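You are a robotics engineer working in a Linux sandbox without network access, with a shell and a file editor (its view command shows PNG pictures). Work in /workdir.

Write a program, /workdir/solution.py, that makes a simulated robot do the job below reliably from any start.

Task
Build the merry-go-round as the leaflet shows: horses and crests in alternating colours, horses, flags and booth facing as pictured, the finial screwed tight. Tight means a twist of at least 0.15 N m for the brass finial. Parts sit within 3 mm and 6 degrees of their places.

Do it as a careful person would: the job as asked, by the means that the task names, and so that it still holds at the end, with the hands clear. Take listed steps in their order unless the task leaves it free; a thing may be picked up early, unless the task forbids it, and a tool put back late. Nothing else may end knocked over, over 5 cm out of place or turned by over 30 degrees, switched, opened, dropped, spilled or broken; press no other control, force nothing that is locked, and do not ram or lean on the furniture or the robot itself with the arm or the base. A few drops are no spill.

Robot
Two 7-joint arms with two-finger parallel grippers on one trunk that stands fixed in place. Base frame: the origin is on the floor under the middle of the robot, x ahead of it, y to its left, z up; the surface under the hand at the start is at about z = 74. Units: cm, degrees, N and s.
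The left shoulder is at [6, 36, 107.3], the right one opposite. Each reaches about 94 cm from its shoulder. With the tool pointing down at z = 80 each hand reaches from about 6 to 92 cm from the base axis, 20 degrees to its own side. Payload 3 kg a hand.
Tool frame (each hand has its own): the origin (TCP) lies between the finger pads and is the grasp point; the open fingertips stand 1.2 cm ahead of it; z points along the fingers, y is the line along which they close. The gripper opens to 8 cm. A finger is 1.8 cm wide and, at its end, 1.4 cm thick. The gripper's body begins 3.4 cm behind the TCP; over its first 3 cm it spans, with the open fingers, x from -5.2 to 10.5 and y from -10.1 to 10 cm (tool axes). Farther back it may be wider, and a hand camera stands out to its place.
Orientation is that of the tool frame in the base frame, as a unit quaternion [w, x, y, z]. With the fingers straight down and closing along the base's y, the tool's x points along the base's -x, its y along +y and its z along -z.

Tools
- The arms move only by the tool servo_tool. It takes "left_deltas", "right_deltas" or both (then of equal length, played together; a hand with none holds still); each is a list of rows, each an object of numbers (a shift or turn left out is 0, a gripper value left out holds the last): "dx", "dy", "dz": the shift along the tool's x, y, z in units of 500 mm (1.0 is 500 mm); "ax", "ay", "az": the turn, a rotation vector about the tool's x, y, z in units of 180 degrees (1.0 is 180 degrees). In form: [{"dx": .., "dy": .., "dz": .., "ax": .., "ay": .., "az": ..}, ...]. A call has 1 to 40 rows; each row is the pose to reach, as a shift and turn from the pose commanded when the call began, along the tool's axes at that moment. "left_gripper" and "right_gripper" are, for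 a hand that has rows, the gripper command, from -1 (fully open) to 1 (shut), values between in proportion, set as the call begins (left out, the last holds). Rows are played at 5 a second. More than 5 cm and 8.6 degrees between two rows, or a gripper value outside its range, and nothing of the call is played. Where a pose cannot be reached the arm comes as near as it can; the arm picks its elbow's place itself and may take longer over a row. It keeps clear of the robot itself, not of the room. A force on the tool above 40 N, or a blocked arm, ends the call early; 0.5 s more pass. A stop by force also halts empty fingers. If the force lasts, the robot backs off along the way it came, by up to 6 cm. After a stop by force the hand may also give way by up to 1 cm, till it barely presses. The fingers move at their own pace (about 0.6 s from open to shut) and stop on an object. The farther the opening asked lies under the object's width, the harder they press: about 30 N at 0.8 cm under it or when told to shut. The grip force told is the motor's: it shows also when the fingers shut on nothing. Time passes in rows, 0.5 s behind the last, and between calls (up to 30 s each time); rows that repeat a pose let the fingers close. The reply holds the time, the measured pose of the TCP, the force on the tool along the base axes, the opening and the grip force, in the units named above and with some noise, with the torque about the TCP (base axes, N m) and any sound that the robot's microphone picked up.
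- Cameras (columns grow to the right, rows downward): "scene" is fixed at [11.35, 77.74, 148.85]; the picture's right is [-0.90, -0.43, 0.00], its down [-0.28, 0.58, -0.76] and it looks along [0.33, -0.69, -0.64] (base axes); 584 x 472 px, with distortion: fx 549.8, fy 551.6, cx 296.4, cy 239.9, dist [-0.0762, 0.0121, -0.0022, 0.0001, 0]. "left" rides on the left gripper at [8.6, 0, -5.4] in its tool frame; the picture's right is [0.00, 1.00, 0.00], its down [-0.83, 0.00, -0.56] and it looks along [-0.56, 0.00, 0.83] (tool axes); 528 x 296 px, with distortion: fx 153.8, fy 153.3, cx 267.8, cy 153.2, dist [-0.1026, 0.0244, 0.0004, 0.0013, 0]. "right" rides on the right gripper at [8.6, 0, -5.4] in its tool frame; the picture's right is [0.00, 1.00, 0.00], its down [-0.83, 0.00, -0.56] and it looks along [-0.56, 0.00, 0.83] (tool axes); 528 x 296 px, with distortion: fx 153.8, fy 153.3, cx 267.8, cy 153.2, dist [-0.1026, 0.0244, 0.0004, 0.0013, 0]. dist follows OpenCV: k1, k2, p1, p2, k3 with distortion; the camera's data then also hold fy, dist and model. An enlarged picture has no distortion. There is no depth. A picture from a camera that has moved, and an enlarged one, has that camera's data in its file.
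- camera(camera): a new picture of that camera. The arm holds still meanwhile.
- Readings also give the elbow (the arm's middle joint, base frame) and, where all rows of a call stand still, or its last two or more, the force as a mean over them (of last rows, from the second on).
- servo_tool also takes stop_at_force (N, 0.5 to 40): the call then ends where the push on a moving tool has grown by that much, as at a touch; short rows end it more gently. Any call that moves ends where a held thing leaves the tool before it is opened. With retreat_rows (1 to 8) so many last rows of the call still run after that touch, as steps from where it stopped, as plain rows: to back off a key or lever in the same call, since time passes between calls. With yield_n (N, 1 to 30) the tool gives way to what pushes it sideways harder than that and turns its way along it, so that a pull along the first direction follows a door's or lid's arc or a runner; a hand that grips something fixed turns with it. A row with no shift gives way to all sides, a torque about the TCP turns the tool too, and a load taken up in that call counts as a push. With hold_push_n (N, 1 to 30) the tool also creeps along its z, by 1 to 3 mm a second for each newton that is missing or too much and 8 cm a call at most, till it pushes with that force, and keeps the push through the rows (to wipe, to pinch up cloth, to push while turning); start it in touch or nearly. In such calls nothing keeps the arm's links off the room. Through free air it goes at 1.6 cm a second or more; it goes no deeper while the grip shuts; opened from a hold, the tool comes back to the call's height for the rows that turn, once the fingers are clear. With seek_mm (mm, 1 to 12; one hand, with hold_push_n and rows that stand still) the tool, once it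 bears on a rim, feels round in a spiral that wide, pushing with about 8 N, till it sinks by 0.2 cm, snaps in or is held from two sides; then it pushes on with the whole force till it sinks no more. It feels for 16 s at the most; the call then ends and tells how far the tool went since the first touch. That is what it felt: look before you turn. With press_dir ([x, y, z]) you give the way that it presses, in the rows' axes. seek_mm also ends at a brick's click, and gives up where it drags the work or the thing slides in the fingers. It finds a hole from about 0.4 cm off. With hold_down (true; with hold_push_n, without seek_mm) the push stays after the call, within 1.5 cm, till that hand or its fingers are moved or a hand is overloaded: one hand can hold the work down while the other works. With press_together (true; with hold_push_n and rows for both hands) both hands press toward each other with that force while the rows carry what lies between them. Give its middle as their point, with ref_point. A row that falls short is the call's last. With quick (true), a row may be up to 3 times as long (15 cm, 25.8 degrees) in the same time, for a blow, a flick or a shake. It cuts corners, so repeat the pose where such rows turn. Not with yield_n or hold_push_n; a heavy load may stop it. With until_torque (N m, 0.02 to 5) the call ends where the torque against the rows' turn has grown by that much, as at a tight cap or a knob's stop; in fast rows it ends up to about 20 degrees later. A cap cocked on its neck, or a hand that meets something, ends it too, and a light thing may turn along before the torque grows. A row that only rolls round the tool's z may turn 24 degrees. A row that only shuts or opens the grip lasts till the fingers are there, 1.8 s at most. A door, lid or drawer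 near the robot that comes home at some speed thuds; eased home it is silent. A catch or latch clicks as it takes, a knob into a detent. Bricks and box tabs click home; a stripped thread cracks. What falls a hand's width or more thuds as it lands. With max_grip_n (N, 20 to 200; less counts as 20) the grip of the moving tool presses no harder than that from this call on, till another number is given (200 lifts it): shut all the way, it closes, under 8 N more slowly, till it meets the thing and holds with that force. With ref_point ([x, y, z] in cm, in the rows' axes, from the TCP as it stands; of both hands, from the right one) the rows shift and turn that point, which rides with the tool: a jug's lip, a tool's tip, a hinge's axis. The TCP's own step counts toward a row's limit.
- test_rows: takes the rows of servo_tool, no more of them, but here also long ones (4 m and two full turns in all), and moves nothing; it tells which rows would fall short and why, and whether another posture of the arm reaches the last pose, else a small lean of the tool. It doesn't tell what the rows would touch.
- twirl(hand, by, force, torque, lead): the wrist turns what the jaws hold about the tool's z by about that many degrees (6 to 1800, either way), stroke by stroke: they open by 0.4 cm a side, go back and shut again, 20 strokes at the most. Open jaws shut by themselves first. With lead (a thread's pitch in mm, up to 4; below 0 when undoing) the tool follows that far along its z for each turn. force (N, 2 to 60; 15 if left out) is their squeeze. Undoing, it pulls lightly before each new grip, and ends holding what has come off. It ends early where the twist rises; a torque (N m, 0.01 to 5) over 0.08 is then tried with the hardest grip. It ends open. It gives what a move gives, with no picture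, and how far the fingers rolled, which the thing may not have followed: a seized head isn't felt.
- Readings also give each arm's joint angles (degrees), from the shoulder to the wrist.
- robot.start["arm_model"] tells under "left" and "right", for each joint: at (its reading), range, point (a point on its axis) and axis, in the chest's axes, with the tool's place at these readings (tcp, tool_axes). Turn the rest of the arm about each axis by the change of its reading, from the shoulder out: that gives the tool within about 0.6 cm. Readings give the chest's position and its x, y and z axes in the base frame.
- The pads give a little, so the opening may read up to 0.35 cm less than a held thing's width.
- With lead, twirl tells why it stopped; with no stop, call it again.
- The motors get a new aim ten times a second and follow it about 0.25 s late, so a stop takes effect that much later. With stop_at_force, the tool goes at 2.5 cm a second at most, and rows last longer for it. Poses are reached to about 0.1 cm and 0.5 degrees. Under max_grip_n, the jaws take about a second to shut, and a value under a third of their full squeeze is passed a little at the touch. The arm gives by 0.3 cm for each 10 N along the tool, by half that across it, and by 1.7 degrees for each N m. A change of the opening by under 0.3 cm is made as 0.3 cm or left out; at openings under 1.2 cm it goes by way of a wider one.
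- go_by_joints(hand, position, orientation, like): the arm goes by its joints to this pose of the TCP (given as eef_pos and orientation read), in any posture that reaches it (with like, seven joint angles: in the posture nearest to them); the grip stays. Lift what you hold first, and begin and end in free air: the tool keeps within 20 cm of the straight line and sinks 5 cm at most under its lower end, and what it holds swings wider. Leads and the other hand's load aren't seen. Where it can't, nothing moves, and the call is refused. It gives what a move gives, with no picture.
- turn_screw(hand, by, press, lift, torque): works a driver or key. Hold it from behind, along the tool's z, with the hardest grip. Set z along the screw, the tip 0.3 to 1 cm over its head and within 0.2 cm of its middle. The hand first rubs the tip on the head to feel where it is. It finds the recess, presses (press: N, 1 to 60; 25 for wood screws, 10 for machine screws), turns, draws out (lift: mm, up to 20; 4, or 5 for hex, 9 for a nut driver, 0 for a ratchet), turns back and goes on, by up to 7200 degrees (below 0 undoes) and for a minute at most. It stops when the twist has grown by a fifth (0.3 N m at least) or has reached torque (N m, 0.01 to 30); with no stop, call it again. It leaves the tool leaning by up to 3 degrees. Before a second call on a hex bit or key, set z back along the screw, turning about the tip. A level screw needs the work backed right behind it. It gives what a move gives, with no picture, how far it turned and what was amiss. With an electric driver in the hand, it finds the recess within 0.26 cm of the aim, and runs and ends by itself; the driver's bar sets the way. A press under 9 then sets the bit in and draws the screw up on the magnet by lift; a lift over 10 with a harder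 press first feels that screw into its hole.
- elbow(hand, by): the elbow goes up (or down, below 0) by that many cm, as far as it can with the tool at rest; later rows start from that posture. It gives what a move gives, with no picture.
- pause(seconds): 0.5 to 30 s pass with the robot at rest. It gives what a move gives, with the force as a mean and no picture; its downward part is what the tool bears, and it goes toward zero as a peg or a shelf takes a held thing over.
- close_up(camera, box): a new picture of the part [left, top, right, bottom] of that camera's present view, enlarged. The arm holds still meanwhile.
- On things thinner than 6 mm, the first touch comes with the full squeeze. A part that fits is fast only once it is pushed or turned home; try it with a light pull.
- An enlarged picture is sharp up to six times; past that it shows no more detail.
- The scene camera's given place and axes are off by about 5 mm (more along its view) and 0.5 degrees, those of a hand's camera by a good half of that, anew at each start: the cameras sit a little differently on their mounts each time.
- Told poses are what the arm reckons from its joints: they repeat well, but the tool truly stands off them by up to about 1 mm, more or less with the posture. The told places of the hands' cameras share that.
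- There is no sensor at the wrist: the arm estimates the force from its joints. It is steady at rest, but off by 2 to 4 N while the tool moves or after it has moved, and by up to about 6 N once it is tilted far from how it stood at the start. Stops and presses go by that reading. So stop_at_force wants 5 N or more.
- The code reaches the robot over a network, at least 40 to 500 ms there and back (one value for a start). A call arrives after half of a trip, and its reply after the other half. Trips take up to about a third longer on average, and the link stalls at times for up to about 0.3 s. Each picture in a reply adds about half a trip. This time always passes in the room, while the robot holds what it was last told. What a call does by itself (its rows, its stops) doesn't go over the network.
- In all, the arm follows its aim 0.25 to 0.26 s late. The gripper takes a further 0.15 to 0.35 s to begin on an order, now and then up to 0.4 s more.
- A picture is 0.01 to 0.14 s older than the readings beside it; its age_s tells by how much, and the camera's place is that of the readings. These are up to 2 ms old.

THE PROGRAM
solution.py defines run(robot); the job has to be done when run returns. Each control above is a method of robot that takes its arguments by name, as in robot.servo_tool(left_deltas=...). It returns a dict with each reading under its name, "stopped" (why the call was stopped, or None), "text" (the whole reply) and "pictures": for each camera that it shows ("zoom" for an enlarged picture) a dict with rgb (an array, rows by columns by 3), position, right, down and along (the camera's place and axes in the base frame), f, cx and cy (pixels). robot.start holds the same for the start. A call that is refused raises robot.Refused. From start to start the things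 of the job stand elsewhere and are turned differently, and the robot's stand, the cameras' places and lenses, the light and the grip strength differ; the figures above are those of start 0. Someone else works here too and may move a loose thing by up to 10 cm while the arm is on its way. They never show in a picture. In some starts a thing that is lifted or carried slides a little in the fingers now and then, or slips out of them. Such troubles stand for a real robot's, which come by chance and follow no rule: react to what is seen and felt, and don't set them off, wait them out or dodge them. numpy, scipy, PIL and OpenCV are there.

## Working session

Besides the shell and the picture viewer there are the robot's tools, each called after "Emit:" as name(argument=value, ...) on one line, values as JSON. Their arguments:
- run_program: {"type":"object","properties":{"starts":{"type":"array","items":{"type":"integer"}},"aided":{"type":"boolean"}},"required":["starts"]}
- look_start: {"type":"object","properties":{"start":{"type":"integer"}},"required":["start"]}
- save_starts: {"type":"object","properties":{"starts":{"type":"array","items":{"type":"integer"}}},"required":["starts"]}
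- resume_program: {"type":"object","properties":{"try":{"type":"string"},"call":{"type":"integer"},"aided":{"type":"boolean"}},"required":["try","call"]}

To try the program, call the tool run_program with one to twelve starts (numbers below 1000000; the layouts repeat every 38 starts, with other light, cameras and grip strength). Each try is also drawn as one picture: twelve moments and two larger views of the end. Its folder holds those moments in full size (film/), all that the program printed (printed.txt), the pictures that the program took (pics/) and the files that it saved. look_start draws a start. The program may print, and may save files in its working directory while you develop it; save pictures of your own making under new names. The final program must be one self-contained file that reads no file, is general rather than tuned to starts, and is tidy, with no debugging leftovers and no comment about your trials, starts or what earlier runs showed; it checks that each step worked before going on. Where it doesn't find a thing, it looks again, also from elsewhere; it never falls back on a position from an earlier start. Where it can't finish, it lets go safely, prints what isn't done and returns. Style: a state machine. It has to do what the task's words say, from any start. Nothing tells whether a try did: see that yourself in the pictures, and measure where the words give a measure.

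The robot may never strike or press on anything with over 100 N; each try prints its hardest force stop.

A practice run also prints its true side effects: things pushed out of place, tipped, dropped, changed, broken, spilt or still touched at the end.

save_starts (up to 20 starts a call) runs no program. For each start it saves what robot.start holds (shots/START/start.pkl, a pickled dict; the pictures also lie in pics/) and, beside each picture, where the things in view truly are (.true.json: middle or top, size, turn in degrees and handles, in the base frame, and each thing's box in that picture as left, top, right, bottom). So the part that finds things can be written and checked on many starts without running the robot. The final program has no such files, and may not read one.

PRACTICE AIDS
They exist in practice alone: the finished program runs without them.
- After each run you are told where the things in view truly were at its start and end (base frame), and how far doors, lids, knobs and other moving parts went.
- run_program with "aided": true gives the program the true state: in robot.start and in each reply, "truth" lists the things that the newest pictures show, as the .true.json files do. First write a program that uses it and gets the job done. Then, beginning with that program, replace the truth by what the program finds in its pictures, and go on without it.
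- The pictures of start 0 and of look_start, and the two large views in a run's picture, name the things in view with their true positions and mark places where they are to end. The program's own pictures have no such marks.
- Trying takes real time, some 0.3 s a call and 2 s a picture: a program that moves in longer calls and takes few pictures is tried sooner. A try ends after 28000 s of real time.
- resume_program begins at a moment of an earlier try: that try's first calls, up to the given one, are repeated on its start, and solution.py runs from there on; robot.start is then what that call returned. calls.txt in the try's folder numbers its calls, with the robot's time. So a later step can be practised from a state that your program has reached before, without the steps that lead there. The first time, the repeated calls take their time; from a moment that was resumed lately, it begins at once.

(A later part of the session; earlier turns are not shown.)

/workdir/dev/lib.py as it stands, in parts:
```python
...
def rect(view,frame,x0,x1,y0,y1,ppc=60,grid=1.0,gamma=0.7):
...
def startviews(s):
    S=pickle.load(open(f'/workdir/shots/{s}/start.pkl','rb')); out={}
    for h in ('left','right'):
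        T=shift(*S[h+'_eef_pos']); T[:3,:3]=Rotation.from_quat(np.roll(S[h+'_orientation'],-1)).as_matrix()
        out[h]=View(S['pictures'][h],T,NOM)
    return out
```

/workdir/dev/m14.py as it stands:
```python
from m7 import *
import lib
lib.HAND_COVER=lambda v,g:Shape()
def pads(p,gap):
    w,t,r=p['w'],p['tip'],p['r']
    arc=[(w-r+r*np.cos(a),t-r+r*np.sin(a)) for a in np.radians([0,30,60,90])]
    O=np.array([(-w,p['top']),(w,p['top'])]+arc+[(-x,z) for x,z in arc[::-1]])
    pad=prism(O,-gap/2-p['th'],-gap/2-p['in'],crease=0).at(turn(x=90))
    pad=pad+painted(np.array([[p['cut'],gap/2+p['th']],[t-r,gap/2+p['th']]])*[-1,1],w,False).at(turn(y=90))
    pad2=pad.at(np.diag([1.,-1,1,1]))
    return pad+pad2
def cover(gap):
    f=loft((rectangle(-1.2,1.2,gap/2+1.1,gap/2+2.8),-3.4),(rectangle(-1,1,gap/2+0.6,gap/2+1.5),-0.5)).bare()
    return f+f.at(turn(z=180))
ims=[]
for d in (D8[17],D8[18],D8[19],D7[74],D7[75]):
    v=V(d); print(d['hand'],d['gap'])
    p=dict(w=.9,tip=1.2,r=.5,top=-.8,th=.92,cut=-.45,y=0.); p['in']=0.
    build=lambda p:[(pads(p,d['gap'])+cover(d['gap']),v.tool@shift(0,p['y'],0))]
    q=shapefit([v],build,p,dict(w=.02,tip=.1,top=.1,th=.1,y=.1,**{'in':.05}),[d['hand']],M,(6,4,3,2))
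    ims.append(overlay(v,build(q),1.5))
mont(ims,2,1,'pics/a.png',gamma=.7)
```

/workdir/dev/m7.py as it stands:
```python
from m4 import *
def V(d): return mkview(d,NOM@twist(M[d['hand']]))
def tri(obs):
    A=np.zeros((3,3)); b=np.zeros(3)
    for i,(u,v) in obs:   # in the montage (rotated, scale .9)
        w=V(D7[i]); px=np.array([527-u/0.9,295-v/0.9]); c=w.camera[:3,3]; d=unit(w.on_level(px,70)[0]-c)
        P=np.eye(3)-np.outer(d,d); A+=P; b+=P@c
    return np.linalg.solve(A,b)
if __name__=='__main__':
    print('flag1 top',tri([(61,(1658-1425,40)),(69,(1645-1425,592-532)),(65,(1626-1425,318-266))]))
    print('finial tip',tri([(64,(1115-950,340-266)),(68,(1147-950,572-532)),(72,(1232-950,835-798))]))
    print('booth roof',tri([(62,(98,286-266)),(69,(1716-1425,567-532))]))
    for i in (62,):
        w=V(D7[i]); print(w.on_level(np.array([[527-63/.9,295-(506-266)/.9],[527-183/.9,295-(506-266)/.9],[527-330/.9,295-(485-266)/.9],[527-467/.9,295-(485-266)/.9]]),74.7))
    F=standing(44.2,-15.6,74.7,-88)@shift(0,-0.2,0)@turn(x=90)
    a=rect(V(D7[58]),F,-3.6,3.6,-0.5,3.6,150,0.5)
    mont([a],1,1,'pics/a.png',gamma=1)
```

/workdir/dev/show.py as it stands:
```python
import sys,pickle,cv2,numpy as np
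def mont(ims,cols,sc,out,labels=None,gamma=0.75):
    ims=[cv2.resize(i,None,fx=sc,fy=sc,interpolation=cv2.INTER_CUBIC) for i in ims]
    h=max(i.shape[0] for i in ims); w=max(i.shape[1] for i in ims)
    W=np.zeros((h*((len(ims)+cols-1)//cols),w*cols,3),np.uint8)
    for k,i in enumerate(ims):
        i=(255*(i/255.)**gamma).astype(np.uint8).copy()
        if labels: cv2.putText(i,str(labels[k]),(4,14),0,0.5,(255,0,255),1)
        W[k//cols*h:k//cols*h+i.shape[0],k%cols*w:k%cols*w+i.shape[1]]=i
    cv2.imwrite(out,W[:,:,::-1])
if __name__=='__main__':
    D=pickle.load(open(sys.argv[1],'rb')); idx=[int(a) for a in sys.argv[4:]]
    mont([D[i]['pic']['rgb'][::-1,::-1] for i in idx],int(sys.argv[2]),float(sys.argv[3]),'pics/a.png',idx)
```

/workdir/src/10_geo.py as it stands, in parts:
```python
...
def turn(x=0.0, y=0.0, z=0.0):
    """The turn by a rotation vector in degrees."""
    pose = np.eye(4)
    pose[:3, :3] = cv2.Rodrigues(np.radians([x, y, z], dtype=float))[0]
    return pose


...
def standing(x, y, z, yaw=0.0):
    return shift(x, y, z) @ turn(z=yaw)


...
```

View /workdir/pics/a.png

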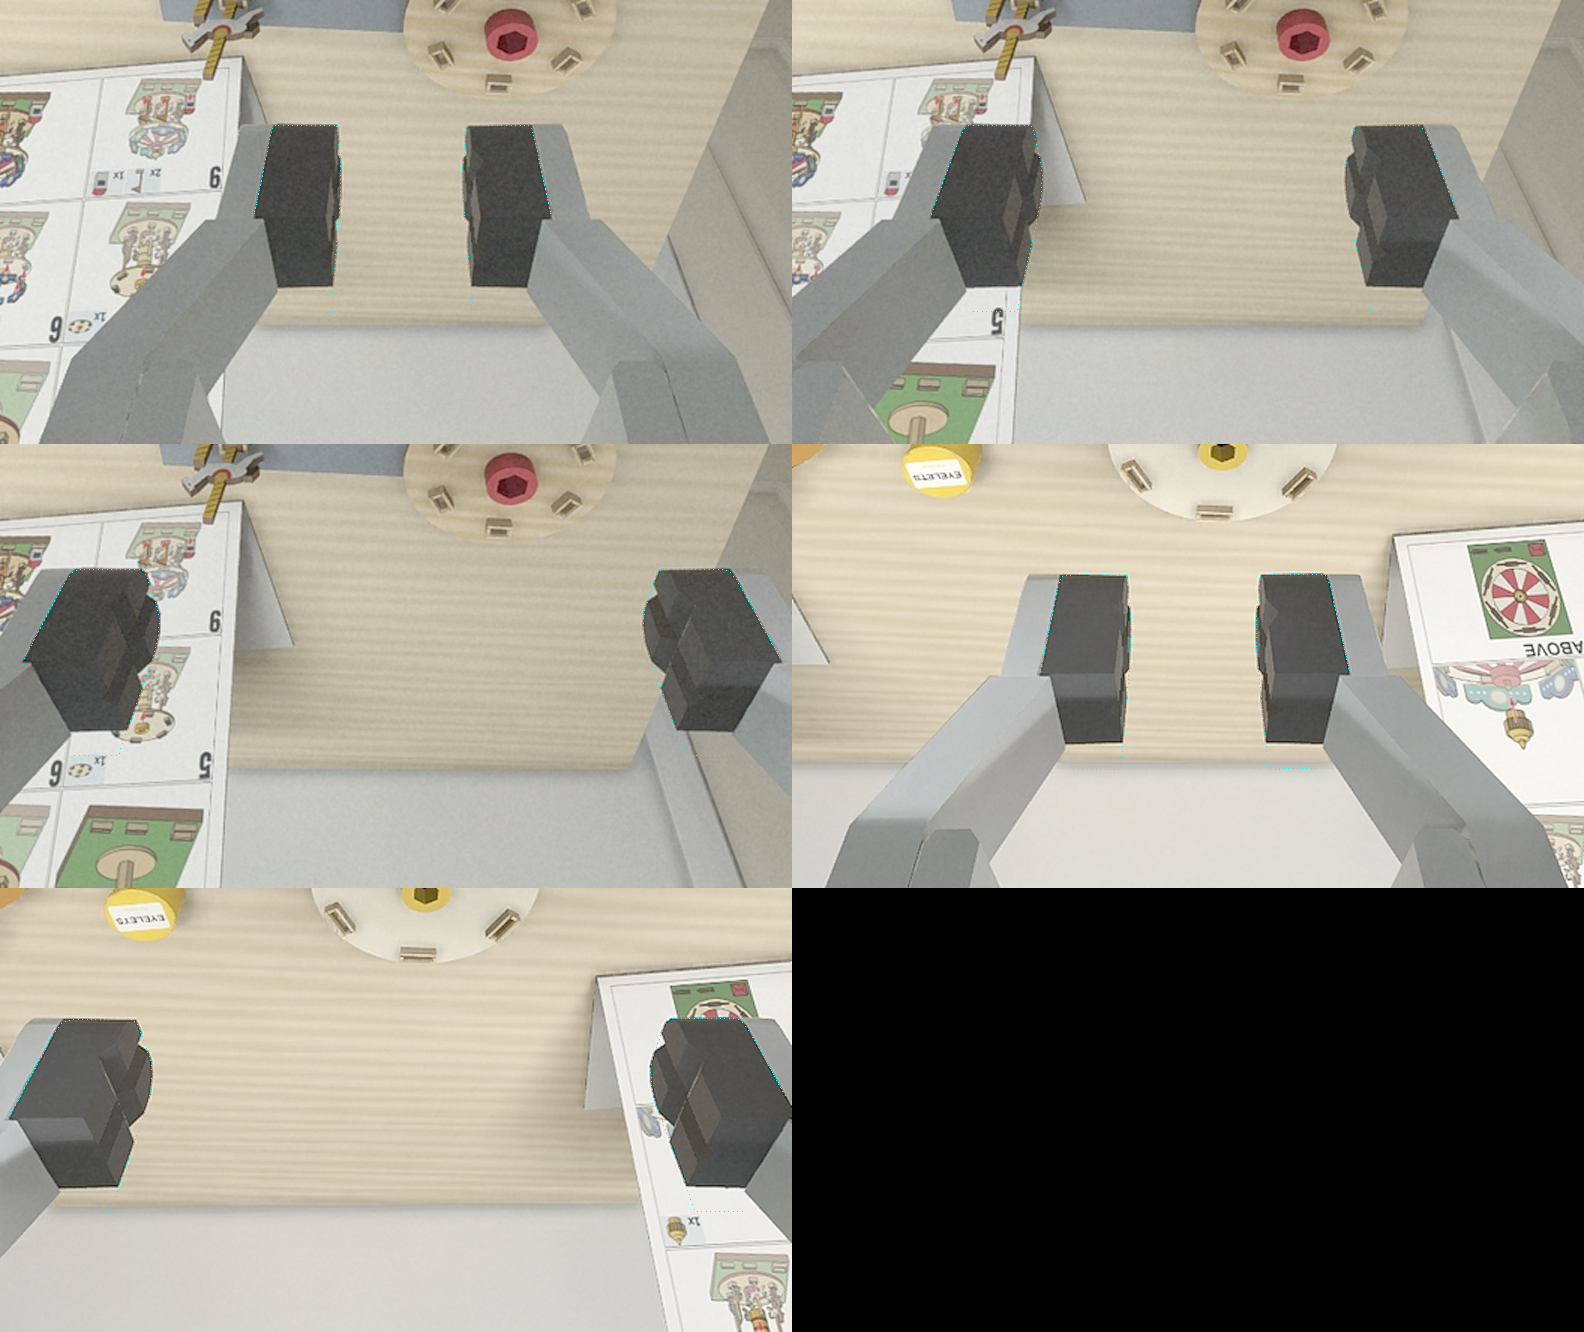

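```bash
cd /workdir && sed -i 's/top=-.8,/top=-.48,/' dev/m14.py && python dev/m14.py | grep tip && cat > dev/m15.py <<'E'
from lib import *
v=startviews(5)
F=standing(74.4,-3.07,74.75,-94.2)@turn(x=60)
mont([rect(v[h],F,-23,23,-2,31,20,2,1) for h in ('left','right')],2,1,'pics/a.png',gamma=1)
S=pickle.load(open('shots/7/start.pkl','rb')); print(S.keys()); print(S['arm_model']['right']); print({k:type(x) for k,x in S['pictures']['left'].items()})
E
python dev/m15.py
```

```text
w=0.902(0.019)  tip=1.292(0.024)  top=-0.435(0.016)  th=0.934(0.007)  y=0.003(0.005)  in=0.013(0.009)
w=0.901(0.018)  tip=1.293(0.022)  top=-0.435(0.016)  th=0.927(0.010)  y=0.001(0.005)  in=0.012(0.011)
w=0.900(0.016)  tip=1.294(0.019)  top=-0.437(0.016)  th=0.915(0.012)  y=-0.000(0.005)  in=0.010(0.011)
w=0.902(0.019)  tip=1.286(0.021)  top=-0.448(0.016)  th=0.940(0.007)  y=-0.014(0.004)  in=0.012(0.009)
w=0.899(0.016)  tip=1.284(0.017)  top=-0.452(0.015)  th=0.928(0.012)  y=-0.019(0.005)  in=0.012(0.010)
dict_keys(['stopped', 'text', 'clock', 'left_eef_pos', 'left_orientation', 'left_force', 'left_torque', 'left_finger_gap', 'left_grip_force', 'left_joint angles', 'left_elbow', 'right_eef_pos', 'right_orientation', 'right_force', 'right_torque', 'right_finger_gap', 'right_grip_force', 'right_joint angles', 'right_elbow', 'chest position', 'chest axes', 'pictures', 'arm_model'])
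{'at': [5.65, -23.23, 7.22, 145.06, 3.35, 58.07, 10.49], 'range': [[-164.0, 164.0], [-99.0, 99.0], [-164.0, 164.0], [6.0, 174.0], [-164.0, 164.0], [-33.0, 179.0], [-209.0, 119.0]], 'point': [[6.0, -36.0, 0.0], [6.0, -36.0, 0.0], [-6.41, -37.23, 29.04], [0.98, -35.46, 32.27], [37.21, -28.24, 18.94], [37.21, -28.24, 18.94], [45.86, -26.63, 8.24]], 'axis': [[0.0, 0.0, 1.0], [-0.0985, 0.9951, 0.0], [-0.3926, -0.0388, 0.9189], [-0.2126, 0.9759, -0.0496], [0.8343, 0.1549, -0.5291], [-0.1825, 0.9832, 0.0], [-0.0002, 0.0, -1.0]], 'slides': [False, False, False, False, False, False, False], 'tcp': [45.86, -26.64, -1.76], 'tool_axes': [[-1.0, -0.0003, 0.0002], [-0.0003, 1.0, 0.0], [-0.0002, 0.0, -1.0]]}
{'position': <class 'numpy.ndarray'>, 'right': <class 'numpy.ndarray'>, 'down': <class 'numpy.ndarray'>, 'along': <class 'numpy.ndarray'>, 'f': <class 'float'>, 'cx': <class 'float'>, 'cy': <class 'float'>, 'fy': <class 'float'>, 'dist': <class 'numpy.ndarray'>, 'model': <class 'str'>, 'age_s': <class 'float'>, 'rgb': <class 'numpy.ndarray'>}
```

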